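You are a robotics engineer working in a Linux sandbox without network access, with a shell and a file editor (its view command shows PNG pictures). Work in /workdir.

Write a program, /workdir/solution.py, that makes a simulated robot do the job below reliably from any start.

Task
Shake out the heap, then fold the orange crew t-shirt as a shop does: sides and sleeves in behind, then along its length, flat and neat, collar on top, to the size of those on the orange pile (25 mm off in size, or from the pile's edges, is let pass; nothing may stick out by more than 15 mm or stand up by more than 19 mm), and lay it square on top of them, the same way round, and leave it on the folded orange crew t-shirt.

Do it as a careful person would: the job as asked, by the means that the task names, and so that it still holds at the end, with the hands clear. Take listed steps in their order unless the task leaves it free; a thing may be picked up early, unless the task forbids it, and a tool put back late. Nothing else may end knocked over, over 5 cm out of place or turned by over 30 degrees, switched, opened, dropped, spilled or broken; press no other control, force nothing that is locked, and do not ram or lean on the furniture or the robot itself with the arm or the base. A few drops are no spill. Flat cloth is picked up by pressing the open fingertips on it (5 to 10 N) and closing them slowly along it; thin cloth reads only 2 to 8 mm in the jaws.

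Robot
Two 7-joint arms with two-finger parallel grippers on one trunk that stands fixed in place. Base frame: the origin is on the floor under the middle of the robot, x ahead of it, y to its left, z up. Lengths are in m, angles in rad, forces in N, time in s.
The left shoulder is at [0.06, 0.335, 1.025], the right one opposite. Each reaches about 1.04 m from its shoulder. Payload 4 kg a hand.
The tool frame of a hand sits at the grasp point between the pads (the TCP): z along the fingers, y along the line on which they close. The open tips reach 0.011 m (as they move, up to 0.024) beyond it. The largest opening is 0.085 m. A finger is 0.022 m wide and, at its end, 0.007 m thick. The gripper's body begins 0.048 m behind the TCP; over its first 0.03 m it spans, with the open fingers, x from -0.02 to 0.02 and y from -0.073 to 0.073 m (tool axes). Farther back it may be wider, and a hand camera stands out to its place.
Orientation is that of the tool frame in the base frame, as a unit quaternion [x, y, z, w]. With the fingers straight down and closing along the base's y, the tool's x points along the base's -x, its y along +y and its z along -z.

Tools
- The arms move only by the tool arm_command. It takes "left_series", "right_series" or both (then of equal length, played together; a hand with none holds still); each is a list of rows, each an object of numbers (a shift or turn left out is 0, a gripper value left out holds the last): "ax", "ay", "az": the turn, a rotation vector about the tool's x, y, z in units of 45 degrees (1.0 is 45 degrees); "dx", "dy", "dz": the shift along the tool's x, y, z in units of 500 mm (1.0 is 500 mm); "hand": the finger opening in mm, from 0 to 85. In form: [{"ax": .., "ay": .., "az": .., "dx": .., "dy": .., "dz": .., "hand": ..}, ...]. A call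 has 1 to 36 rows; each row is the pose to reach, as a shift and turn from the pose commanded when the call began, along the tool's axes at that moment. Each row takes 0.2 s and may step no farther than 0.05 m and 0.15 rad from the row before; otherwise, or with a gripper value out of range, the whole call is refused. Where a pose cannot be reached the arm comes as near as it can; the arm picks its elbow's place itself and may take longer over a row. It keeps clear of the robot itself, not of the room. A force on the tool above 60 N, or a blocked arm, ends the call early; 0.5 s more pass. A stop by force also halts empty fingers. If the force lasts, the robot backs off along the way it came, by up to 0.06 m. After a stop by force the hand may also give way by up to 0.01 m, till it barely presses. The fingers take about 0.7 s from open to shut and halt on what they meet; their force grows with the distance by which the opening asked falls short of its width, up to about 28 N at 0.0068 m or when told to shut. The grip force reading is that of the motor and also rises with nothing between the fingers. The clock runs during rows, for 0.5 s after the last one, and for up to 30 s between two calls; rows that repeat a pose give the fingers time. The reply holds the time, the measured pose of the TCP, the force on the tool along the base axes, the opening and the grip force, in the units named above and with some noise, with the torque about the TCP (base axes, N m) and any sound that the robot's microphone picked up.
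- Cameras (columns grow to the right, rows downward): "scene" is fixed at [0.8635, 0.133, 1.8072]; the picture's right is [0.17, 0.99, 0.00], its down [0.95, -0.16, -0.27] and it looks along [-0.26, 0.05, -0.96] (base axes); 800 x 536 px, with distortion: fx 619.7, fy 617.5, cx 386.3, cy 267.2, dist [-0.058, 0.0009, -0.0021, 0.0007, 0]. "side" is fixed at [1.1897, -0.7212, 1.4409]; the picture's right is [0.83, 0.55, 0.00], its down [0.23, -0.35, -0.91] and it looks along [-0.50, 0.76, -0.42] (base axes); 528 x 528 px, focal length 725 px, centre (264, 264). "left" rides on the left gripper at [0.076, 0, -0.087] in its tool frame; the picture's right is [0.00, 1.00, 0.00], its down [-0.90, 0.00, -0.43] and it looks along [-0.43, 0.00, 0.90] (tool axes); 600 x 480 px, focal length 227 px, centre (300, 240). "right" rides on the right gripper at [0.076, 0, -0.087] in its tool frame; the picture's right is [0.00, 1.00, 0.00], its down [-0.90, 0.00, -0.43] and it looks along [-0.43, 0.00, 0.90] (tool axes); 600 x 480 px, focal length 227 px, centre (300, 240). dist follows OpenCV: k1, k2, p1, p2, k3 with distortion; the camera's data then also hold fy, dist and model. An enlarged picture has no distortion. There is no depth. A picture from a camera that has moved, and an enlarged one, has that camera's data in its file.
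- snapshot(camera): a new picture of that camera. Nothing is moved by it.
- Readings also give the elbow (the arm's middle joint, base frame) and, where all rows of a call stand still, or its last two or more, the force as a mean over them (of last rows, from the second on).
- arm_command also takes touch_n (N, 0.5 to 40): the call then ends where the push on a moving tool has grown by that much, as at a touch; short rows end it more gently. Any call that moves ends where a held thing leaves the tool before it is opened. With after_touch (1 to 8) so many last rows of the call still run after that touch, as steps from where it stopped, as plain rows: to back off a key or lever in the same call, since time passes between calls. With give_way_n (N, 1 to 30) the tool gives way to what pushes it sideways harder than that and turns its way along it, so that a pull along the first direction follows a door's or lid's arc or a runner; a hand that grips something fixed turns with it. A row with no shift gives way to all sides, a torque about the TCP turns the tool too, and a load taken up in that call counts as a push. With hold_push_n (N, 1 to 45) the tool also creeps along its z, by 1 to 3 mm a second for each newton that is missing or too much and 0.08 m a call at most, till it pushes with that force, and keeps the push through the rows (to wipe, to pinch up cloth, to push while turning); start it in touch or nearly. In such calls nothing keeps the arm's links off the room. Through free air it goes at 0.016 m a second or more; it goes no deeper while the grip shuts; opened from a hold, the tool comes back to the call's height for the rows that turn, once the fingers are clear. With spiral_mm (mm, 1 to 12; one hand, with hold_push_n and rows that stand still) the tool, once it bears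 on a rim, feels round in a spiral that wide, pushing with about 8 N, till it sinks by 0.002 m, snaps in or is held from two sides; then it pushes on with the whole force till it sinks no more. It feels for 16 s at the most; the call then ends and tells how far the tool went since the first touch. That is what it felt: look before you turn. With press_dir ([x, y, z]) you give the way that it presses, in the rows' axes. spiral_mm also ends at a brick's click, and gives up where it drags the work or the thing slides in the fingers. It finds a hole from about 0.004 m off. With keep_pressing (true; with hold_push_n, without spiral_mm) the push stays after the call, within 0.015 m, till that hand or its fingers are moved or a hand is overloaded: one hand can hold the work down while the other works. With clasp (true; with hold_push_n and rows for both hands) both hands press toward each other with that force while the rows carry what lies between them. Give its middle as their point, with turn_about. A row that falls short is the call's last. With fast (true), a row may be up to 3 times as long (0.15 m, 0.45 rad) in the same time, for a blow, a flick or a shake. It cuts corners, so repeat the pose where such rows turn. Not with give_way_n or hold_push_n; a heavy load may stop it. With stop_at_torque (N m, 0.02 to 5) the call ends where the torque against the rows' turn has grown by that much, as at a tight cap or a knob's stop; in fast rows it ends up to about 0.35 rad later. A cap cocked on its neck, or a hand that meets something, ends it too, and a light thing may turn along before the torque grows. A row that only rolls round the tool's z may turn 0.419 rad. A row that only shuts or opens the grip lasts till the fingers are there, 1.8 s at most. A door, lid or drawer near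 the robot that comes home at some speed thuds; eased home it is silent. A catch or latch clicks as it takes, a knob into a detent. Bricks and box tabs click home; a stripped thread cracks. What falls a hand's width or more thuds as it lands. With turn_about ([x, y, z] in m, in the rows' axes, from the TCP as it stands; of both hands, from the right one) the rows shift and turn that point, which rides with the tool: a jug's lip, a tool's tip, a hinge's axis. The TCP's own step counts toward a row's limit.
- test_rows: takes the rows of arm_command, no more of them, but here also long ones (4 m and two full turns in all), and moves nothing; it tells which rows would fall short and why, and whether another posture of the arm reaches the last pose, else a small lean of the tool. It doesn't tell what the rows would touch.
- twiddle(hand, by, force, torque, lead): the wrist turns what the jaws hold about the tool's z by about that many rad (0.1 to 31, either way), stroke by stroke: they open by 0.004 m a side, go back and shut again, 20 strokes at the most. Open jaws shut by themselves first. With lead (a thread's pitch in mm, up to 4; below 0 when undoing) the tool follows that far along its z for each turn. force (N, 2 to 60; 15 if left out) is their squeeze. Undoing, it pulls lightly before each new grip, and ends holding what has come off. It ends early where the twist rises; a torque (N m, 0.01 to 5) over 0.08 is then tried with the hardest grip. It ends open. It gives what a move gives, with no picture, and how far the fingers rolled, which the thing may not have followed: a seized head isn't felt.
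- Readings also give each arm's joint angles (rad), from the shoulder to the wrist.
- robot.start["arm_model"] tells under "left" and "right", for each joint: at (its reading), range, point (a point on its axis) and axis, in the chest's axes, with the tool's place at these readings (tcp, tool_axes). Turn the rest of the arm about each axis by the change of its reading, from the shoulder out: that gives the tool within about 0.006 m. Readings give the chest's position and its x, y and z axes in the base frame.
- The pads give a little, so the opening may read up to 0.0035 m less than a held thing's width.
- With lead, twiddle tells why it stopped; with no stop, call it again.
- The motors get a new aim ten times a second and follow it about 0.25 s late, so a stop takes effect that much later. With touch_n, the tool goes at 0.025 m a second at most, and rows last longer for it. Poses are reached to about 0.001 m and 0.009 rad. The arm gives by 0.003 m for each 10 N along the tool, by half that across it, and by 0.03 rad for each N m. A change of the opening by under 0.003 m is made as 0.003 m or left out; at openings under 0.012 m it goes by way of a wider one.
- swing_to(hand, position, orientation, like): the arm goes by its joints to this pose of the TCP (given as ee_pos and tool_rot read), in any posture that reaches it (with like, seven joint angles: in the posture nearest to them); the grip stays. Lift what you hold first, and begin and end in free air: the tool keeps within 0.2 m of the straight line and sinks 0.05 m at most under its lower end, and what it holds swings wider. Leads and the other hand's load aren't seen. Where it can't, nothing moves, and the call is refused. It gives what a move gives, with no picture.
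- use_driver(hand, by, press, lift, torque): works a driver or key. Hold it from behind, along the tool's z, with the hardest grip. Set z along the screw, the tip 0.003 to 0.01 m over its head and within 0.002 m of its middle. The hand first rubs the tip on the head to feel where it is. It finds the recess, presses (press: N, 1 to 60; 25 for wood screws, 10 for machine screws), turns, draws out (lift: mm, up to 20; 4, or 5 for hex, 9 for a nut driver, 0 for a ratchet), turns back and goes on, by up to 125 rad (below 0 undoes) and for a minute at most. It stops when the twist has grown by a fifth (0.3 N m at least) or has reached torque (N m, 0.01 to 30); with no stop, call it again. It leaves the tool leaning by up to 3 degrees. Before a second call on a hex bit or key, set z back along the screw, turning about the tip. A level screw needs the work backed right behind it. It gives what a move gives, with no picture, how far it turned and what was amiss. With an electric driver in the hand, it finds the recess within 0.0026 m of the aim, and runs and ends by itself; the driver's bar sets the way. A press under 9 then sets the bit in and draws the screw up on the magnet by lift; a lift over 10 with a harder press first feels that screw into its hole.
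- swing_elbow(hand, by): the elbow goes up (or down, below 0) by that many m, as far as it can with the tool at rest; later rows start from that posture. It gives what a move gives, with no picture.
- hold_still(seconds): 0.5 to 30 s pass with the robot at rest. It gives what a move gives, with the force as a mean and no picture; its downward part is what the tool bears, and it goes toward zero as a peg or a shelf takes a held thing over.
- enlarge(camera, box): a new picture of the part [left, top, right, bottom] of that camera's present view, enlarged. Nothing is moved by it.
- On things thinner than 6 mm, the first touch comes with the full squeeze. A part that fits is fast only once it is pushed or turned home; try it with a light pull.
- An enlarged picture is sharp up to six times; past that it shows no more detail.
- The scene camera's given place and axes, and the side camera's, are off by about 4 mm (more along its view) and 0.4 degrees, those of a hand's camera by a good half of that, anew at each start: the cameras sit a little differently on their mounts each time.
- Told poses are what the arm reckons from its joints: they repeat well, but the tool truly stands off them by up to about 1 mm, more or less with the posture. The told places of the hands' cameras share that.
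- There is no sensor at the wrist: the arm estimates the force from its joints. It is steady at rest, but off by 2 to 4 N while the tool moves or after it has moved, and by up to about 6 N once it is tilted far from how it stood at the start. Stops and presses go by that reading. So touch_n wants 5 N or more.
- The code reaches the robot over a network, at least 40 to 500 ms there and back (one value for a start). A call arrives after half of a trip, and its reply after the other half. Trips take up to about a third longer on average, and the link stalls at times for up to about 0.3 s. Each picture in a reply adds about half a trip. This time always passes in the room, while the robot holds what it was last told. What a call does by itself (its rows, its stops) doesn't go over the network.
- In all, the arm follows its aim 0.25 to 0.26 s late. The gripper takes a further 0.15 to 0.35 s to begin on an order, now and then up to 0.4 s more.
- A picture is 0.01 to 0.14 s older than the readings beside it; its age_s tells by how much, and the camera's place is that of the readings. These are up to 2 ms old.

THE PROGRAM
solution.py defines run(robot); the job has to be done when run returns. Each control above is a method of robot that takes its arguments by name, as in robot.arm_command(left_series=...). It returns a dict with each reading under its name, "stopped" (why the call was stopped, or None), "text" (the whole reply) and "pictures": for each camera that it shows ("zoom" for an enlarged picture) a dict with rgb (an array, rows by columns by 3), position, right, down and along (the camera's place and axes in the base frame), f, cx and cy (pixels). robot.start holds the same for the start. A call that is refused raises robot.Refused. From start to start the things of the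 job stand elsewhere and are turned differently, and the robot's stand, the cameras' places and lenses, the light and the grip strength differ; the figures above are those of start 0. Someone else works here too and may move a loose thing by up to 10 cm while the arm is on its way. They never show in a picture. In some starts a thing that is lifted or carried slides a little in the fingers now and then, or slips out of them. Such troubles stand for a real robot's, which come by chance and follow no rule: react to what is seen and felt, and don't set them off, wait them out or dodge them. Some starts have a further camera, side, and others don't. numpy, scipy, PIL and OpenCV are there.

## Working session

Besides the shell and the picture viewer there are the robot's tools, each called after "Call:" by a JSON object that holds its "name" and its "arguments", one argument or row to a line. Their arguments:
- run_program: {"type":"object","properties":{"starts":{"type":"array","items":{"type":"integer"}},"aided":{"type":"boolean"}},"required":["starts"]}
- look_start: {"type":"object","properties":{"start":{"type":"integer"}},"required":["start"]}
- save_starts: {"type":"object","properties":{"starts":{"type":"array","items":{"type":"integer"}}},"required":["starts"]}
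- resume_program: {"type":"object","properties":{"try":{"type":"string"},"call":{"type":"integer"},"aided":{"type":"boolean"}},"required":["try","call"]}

Start 0 reads:
time: 0.0
left_ee_pos: [0.5403, 0.5337, 1.0189]
left_tool_rot: [0.001, 1.0, -0.001, 0.0]
left_ft_force: [0.0, 0.0, 0.0]
left_wrist_torque: [0.0, 0.0, 0.0]
left_finger_gap: 0.0853
left_grasp_force: 0.2
left_joint angles: [0.007, 0.597, 0.757, 1.248, -0.4, 1.447, -2.429]
left_elbow: [0.3, 0.3359, 1.3698]
right_ee_pos: [0.3742, -0.0397, 1.0475]
right_tool_rot: [0.0, 1.0, 0.001, 0.001]
right_ft_force: [0.0, 0.0, 0.0]
right_wrist_torque: [0.0, 0.0, 0.0]
right_finger_gap: 0.0853
right_grasp_force: 0.0
right_joint angles: [0.656, 0.297, -0.119, 1.503, 0.035, 1.342, 2.365]
right_elbow: [0.1599, -0.2602, 1.4271]
chest position: [0.0001, 0.0001, 1.0249]
chest axes: [[1.0, -0.0002, 0.0], [0.0002, 1.0, 0.0], [0.0, 0.0, 1.0]]
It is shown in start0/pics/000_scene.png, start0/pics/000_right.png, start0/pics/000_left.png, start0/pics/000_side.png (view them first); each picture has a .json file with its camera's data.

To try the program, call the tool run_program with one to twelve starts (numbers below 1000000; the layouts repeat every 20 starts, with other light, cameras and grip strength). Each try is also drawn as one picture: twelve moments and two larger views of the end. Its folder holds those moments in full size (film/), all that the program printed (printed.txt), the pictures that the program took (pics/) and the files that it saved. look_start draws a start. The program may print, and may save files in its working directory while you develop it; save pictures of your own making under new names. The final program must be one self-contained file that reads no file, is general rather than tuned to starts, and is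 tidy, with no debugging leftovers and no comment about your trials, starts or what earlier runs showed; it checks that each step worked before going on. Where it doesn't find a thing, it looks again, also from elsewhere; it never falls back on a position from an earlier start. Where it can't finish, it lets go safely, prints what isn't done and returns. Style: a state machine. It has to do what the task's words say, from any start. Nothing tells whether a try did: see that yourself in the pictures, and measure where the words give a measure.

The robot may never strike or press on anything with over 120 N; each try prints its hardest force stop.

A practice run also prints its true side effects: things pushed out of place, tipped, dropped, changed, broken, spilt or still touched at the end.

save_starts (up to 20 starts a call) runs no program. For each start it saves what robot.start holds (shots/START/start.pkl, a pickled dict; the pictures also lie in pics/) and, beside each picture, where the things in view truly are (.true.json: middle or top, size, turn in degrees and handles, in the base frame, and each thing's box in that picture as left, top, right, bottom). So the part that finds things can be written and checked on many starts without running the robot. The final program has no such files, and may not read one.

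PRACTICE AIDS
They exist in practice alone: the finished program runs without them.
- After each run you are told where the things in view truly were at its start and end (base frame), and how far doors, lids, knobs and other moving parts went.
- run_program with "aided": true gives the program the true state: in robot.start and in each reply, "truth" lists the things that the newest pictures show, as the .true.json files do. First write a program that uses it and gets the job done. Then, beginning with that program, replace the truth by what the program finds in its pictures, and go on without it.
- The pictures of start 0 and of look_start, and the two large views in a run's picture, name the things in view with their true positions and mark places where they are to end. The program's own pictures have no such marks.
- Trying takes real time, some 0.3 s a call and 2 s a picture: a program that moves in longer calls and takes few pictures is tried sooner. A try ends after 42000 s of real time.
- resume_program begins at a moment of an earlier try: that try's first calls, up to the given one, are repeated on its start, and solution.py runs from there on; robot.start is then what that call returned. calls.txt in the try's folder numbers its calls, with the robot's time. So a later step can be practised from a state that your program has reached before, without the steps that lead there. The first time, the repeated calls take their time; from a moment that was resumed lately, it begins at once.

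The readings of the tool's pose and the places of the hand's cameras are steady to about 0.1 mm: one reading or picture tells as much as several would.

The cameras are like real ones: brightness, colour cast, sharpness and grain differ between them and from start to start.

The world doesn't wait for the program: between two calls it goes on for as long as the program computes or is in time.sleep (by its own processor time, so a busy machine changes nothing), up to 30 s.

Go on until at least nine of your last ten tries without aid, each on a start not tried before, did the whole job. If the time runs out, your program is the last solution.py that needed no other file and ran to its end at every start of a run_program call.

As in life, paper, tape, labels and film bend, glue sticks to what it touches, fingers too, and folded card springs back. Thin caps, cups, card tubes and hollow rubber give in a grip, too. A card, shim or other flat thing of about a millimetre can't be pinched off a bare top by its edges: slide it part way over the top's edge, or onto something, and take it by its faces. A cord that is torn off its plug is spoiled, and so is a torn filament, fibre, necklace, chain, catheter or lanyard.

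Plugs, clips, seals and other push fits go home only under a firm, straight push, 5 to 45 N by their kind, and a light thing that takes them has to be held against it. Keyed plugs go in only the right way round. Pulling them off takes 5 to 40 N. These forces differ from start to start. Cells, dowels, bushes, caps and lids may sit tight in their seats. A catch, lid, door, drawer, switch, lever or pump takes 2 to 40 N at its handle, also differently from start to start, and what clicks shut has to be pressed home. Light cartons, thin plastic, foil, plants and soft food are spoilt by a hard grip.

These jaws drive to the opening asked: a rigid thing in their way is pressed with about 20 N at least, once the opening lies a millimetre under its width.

```bash
cd /workdir; ls -laR . | head -50; cat start0/pics/*.json; nproc; free -g; python3 -c "import cv2, scipy, numpy; print(cv2.__version__, scipy.__version__, numpy.__version__)"; pip list 2>/dev/null
```

```text
.:
total 16
drwxr-xr-x  4 agent agent 4096 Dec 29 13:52 .
drwxr-xr-x 22 root  root  4096 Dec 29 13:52 ..
drwxr-xr-x  2 agent agent 4096 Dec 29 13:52 pics
drwxr-xr-x  3 agent agent 4096 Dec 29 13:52 start0

./pics:
total 8
drwxr-xr-x 2 agent agent 4096 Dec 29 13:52 .
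drwxr-xr-x 4 agent agent 4096 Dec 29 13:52 ..

./start0:
total 12
drwxr-xr-x 3 agent agent 4096 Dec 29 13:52 .
drwxr-xr-x 4 agent agent 4096 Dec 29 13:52 ..
drwxr-xr-x 2 agent agent 4096 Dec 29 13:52 pics

./start0/pics:
total 1748
drwxr-xr-x 2 agent agent   4096 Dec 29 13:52 .
drwxr-xr-x 3 agent agent   4096 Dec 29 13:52 ..
-rw-r--r-- 1 agent agent    196 Jan  1  1970 000_left.json
-rw-r--r-- 1 agent agent 415948 Jan  1  1970 000_left.png
-rw-r--r-- 1 agent agent    193 Jan  1  1970 000_right.json
-rw-r--r-- 1 agent agent 326810 Jan  1  1970 000_right.png
-rw-r--r-- 1 agent agent    274 Jan  1  1970 000_scene.json
-rw-r--r-- 1 agent agent 578447 Jan  1  1970 000_scene.png
-rw-r--r-- 1 agent agent    197 Jan  1  1970 000_side.json
-rw-r--r-- 1 agent agent 435771 Jan  1  1970 000_side.png
{"position": [0.4639, 0.5334, 1.1059], "right": [0.0013, 1.0, -0.001], "down": [0.9033, -0.0008, 0.4291], "along": [0.4291, -0.0015, -0.9033], "f": 226.8, "cx": 300.0, "cy": 240.0, "age_s": 0.037}{"position": [0.2977, -0.0399, 1.135], "right": [-0.0006, 1.0, 0.0013], "down": [0.9026, -0.0, 0.4306], "along": [0.4306, 0.0014, -0.9026], "f": 226.8, "cx": 300.0, "cy": 240.0, "age_s": 0.037}{"position": [0.8635, 0.133, 1.8072], "right": [0.1705, 0.9854, 0.0], "down": [0.9494, -0.1643, -0.2676], "along": [-0.2636, 0.0456, -0.9635], "f": 619.7, "cx": 386.3, "cy": 267.2, "fy": 617.5, "dist": [-0.058, 0.0009, -0.0021, 0.0007, 0], "model": "radial", "age_s": 0.106}{"position": [1.1897, -0.7212, 1.4409], "right": [0.8347, 0.5507, 0.0], "down": [0.2306, -0.3496, -0.9081], "along": [-0.5001, 0.758, -0.4188], "f": 725.3, "cx": 264.0, "cy": 264.0, "age_s": 0.098}2
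               total        used        free      shared  buff/cache   available
Mem:               3           0           3           0           0           3
Swap:              0           0           0
4.12.0 1.16.1 2.3.5
```

View /workdir/start0/pics/000_scene.png

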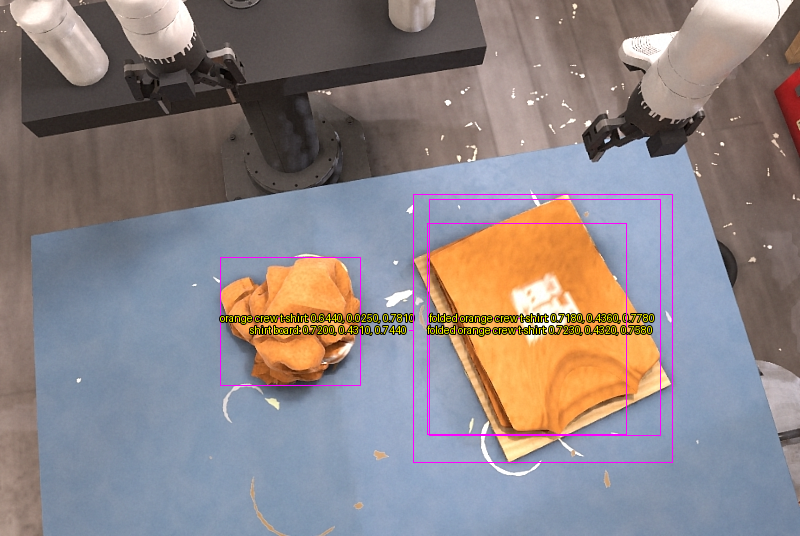

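View /workdir/start0/pics/000_side.png

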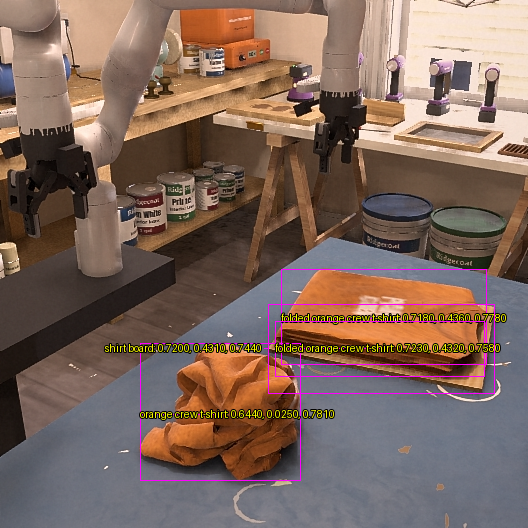

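View /workdir/start0/pics/000_left.png

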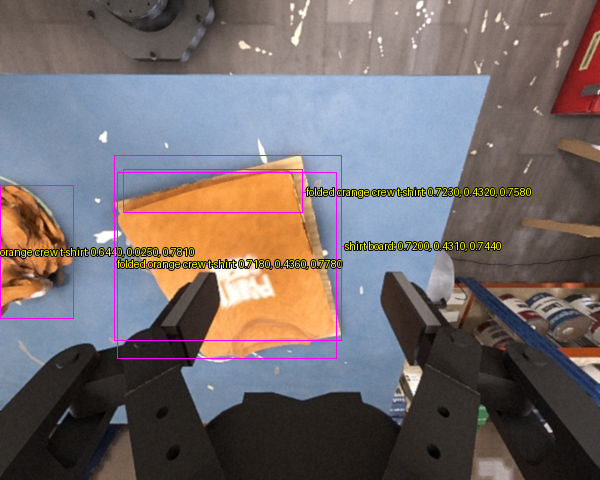

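View /workdir/start0/pics/000_right.png

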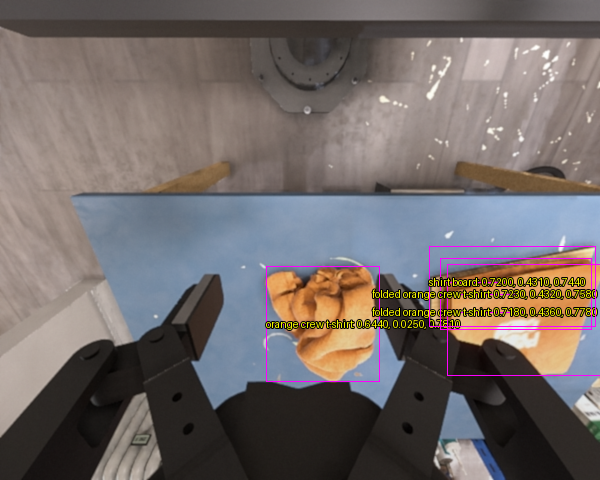

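Call:
{"name": "save_starts", "arguments": {
  "starts": [0,1,2,3,4,5,6,7,8,9,10,11,12,13,14,15,16,17,18,19]
}}

```text
shots/0: start.pkl, pics/000_scene.true.json, pics/000_right.true.json, pics/000_left.true.json, pics/000_side.true.json
shots/1: start.pkl, pics/000_scene.true.json, pics/000_right.true.json, pics/000_left.true.json, pics/000_side.true.json
shots/2: start.pkl, pics/000_scene.true.json, pics/000_right.true.json, pics/000_left.true.json, pics/000_side.true.json
shots/3: start.pkl, pics/000_scene.true.json, pics/000_right.true.json, pics/000_left.true.json, pics/000_side.true.json
shots/4: start.pkl, pics/000_scene.true.json, pics/000_right.true.json, pics/000_left.true.json, pics/000_side.true.json
shots/5: start.pkl, pics/000_scene.true.json, pics/000_right.true.json, pics/000_left.true.json, pics/000_side.true.json
shots/6: start.pkl, pics/000_scene.true.json, pics/000_right.true.json, pics/000_left.true.json, pics/000_side.true.json
shots/7: start.pkl, pics/000_scene.true.json, pics/000_right.true.json, pics/000_left.true.json, pics/000_side.true.json
shots/8: start.pkl, pics/000_scene.true.json, pics/000_right.true.json, pics/000_left.true.json, pics/000_side.true.json
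shots/9: start.pkl, pics/000_scene.true.json, pics/000_right.true.json, pics/000_left.true.json, pics/000_side.true.json
shots/10: start.pkl, pics/000_scene.true.json, pics/000_right.true.json, pics/000_left.true.json, pics/000_side.true.json
shots/11: start.pkl, pics/000_scene.true.json, pics/000_right.true.json, pics/000_left.true.json, pics/000_side.true.json
shots/12: start.pkl, pics/000_scene.true.json, pics/000_right.true.json, pics/000_left.true.json, pics/000_side.true.json
shots/13: start.pkl, pics/000_scene.true.json, pics/000_right.true.json, pics/000_left.true.json, pics/000_side.true.json
shots/14: start.pkl, pics/000_scene.true.json, pics/000_right.true.json, pics/000_left.true.json, pics/000_side.true.json
shots/15: start.pkl, pics/000_scene.true.json, pics/000_right.true.json, pics/000_left.true.json, pics/000_side.true.json
shots/16: start.pkl, pics/000_scene.true.json, pics/000_right.true.json, pics/000_left.true.json, pics/000_side.true.json
shots/17: start.pkl, pics/000_scene.true.json, pics/000_right.true.json, pics/000_left.true.json, pics/000_side.true.json
shots/18: start.pkl, pics/000_scene.true.json, pics/000_right.true.json, pics/000_left.true.json, pics/000_side.true.json
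shots/19: start.pkl, pics/000_scene.true.json, pics/000_right.true.json, pics/000_left.true.json, pics/000_side.true.json
```

```bash
cd /workdir; ls shots/0 shots/0/pics; cat shots/0/pics/000_scene.true.json; python3 -c "
import pickle
d=pickle.load(open('shots/0/start.pkl','rb'))
for k,v in d.items():
    if k=='pictures':
        for c,p in v.items(): print(c,{a:(b.shape if a=='rgb' else b) for a,b in p.items()})
    else: print(k,v)
"
```

```text
shots/0:
pics
start.pkl

shots/0/pics:
000_left.json
000_left.png
000_left.true.json
000_right.json
000_right.png
000_right.true.json
000_scene.json
000_scene.png
000_scene.true.json
000_side.json
000_side.png
000_side.true.json
{"time_s": 0.0, "things": [{"name": "orange pile", "top": [0.72, 0.431, 0.785], "size": [0.3, 0.37], "yaw": -76.0}, {"name": "orange crew t-shirt", "centre": [0.644, 0.025, 0.781], "corners": [[0.747, -0.046, 0.749], [0.709, 0.11, 0.798], [0.544, 0.089, 0.748], [0.568, -0.105, 0.749]], "top_z": 0.871, "own_corners": [[0.549, 0.012, 0.749], [0.652, 0.047, 0.741], [0.558, -0.082, 0.748], [0.569, 0.089, 0.741]], "lies_open": 0.12, "neck": [0.75, -0.01, 0.744], "box": [220, 257, 360, 385]}, {"name": "folded orange crew t-shirt", "centre": [0.718, 0.436, 0.778], "size": [0.286, 0.372, 0.02], "yaw": -75.0, "tilt": 0, "foot_top_z": [0.769, 0.788], "box": [429, 199, 660, 435]}, {"name": "folded orange crew t-shirt", "centre": [0.723, 0.432, 0.758], "size": [0.286, 0.372, 0.02], "yaw": -78.0, "tilt": 0, "foot_top_z": [0.745, 0.771], "box": [427, 223, 626, 434]}, {"name": "shirt board", "centre": [0.72, 0.431, 0.744], "size": [0.31, 0.38, 0.009], "yaw": -76.0, "tilt": 0, "foot_top_z": [0.74, 0.749], "box": [413, 194, 672, 462]}]}stopped None
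text time: 0.0
left_ee_pos: [0.5403, 0.5337, 1.0189]
left_tool_rot: [0.001, 1.0, -0.001, 0.0]
left_ft_force: [0.0, 0.0, 0.0]
left_wrist_torque: [0.0, 0.0, 0.0]
left_finger_gap: 0.0853
left_grasp_force: 0.2
left_joint angles: [0.007, 0.597, 0.757, 1.248, -0.4, 1.447, -2.429]
left_elbow: [0.3, 0.3359, 1.3698]
right_ee_pos: [0.3742, -0.0397, 1.0475]
right_tool_rot: [0.0, 1.0, 0.001, 0.001]
right_ft_force: [0.0, 0.0, 0.0]
right_wrist_torque: [0.0, 0.0, 0.0]
right_finger_gap: 0.0853
right_grasp_force: 0.0
right_joint angles: [0.656, 0.297, -0.119, 1.503, 0.035, 1.342, 2.365]
right_elbow: [0.1599, -0.2602, 1.4271]
chest position: [0.0001, 0.0001, 1.0249]
chest axes: [[1.0, -0.0002, 0.0], [0.0002, 1.0, 0.0], [0.0, 0.0, 1.0]]
time 0.0
left_ee_pos [0.5403, 0.5337, 1.0189]
left_tool_rot [0.001, 1.0, -0.001, 0.0]
left_ft_force [0.0, 0.0, 0.0]
left_wrist_torque [0.0, 0.0, 0.0]
left_finger_gap 0.0853
left_grasp_force 0.2
left_joint angles [0.007, 0.597, 0.757, 1.248, -0.4, 1.447, -2.429]
left_elbow [0.3, 0.3359, 1.3698]
right_ee_pos [0.3742, -0.0397, 1.0475]
right_tool_rot [0.0, 1.0, 0.001, 0.001]
right_ft_force [0.0, 0.0, 0.0]
right_wrist_torque [0.0, 0.0, 0.0]
right_finger_gap 0.0853
right_grasp_force 0.0
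right_joint angles [0.656, 0.297, -0.119, 1.503, 0.035, 1.342, 2.365]
right_elbow [0.1599, -0.2602, 1.4271]
chest position [0.0001, 0.0001, 1.0249]
chest axes [[1.0, -0.0002, 0.0], [0.0002, 1.0, 0.0], [0.0, 0.0, 1.0]]
scene {'position': array([0.8635, 0.133 , 1.8072]), 'right': array([0.1705, 0.9854, 0.    ]), 'down': array([ 0.9494, -0.1643, -0.2676]), 'along': array([-0.2636,  0.0456, -0.9635]), 'f': 619.7, 'cx': 386.3, 'cy': 267.2, 'fy': 617.5, 'dist': array([-0.058 ,  0.0009, -0.0021,  0.0007,  0.    ]), 'model': 'radial', 'age_s': 0.106, 'rgb': (536, 800, 3)}
right {'position': array([ 0.2977, -0.0399,  1.135 ]), 'right': array([-6.0e-04,  1.0e+00,  1.3e-03]), 'down': array([ 0.9026, -0.    ,  0.4306]), 'along': array([ 0.4306,  0.0014, -0.9026]), 'f': 226.8, 'cx': 300.0, 'cy': 240.0, 'age_s': 0.037, 'rgb': (480, 600, 3)}
left {'position': array([0.4639, 0.5334, 1.1059]), 'right': array([ 0.0013,  1.    , -0.001 ]), 'down': array([ 9.033e-01, -8.000e-04,  4.291e-01]), 'along': array([ 0.4291, -0.0015, -0.9033]), 'f': 226.8, 'cx': 300.0, 'cy': 240.0, 'age_s': 0.037, 'rgb': (480, 600, 3)}
side {'position': array([ 1.1897, -0.7212,  1.4409]), 'right': array([0.8347, 0.5507, 0.    ]), 'down': array([ 0.2306, -0.3496, -0.9081]), 'along': array([-0.5001,  0.758 , -0.4188]), 'f': 725.3, 'cx': 264.0, 'cy': 264.0, 'age_s': 0.098, 'rgb': (528, 528, 3)}
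arm_model {'left': {'at': [0.00628, 0.59708, 0.758, 1.24843, -0.40055, 1.44618, -2.42932], 'range': [[-3.05433, 3.05433], [-2.19911, 2.19911], [-3.05433, 3.05433], [0.03491, 2.53073], [-3.05433, 3.05433], [-2.04204, 2.04204], [-3.05433, 3.05433]], 'point': [[0.06, 0.33, -0.1284], [0.06, 0.3354, 0.0], [0.1784, 0.341, 0.174], [0.3002, 0.3356, 0.3455], [0.4606, 0.4659, 0.3169], [0.5403, 0.5343, 0.3036], [0.5403, 0.534, 0.1362]], 'axis': [[0.0, 0.0, -1.0], [0.0063, 1.0, 0.0], [0.5622, -0.0036, 0.827], [-0.5638, 0.7299, 0.3865], [0.7519, 0.6473, -0.1254], [-0.6524, 0.7578, -0.0003], [-0.0006, -0.001, -1.0]], 'slides': [False, False, False, False, False, False, False], 'tcp': [0.5402, 0.5339, -0.0059], 'tool_axes': [[-1.0, 0.0015, 0.0006], [0.0015, 1.0, -0.001], [-0.0006, -0.001, -1.0]]}, 'right': {'at': [0.65642, 0.29671, -0.11798, 1.50308, 0.03543, 1.34233, 2.36492], 'range': [[-3.05433, 3.05433], [-2.19911, 2.19911], [-3.05433, 3.05433], [0.03491, 2.53073], [-3.05433, 3.05433], [-2.04204, 2.04204], [-3.05433, 3.05433]], 'point': [[0.06, -0.33, -0.1284], [0.0633, -0.3343, 0.0], [0.1159, -0.3018, 0.2012], [0.1602, -0.2597, 0.4026], [0.3005, -0.1127, 0.3559], [0.374, -0.0402, 0.3321], [0.3741, -0.0399, 0.1646]], 'axis': [[0.0, 0.0, 1.0], [-0.6103, 0.7922, 0.0], [-0.2316, -0.1784, -0.9563], [-0.6952, 0.718, 0.0344], [-0.6946, -0.6833, 0.225], [-0.7013, 0.7129, -0.0002], [-0.0012, -0.001, 1.0]], 'slides': [False, False, False, False, False, False, False], 'tcp': [0.3743, -0.0397, 0.0226], 'tool_axes': [[-1.0, -0.0005, -0.0012], [-0.0005, 1.0, 0.001], [0.0012, 0.001, -1.0]]}}
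```

```bash
cd /workdir; mkdir -p dev view; cat > dev/montage.py <<'E'
import cv2, numpy as np, sys
def montage(ims, cols, w=None, labels=None):
    if w:
        ims=[cv2.resize(i,(w,int(i.shape[0]*w/i.shape[1])),interpolation=cv2.INTER_AREA if w<i.shape[1] else cv2.INTER_CUBIC) for i in ims]
    H=max(i.shape[0] for i in ims); W=max(i.shape[1] for i in ims)
    rows=(len(ims)+cols-1)//cols
    out=np.zeros((rows*H,cols*W,3),np.uint8)
    for k,i in enumerate(ims):
        if i.ndim==2: i=cv2.cvtColor(i,cv2.COLOR_GRAY2BGR)
        r,c=divmod(k,cols); out[r*H:r*H+i.shape[0],c*W:c*W+i.shape[1]]=i
        if labels:
            cv2.putText(out,str(labels[k]),(c*W+4,r*H+18),0,0.55,(0,0,0),3)
            cv2.putText(out,str(labels[k]),(c*W+4,r*H+18),0,0.55,(0,255,255),1)
    return out
if __name__=='__main__':
    out,cols,w=sys.argv[1],int(sys.argv[2]),int(sys.argv[3])
    fs=sys.argv[4:]
    cv2.imwrite(out,montage([cv2.imread(f) for f in fs],cols,w,[f.split('/')[-1][:-4] for f in fs]))
E
python3 -c "
import sys; sys.path.insert(0,'dev')
from montage import *
ims=[cv2.imread(f'shots/{s}/pics/000_scene.png') for s in range(20)]
cv2.imwrite('view/a.png',montage(ims[:10],3,600,list(range(10))))
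cv2.imwrite('view/b.png',montage(ims[10:],3,600,list(range(10,20))))
"
```

```text
(no output)
```

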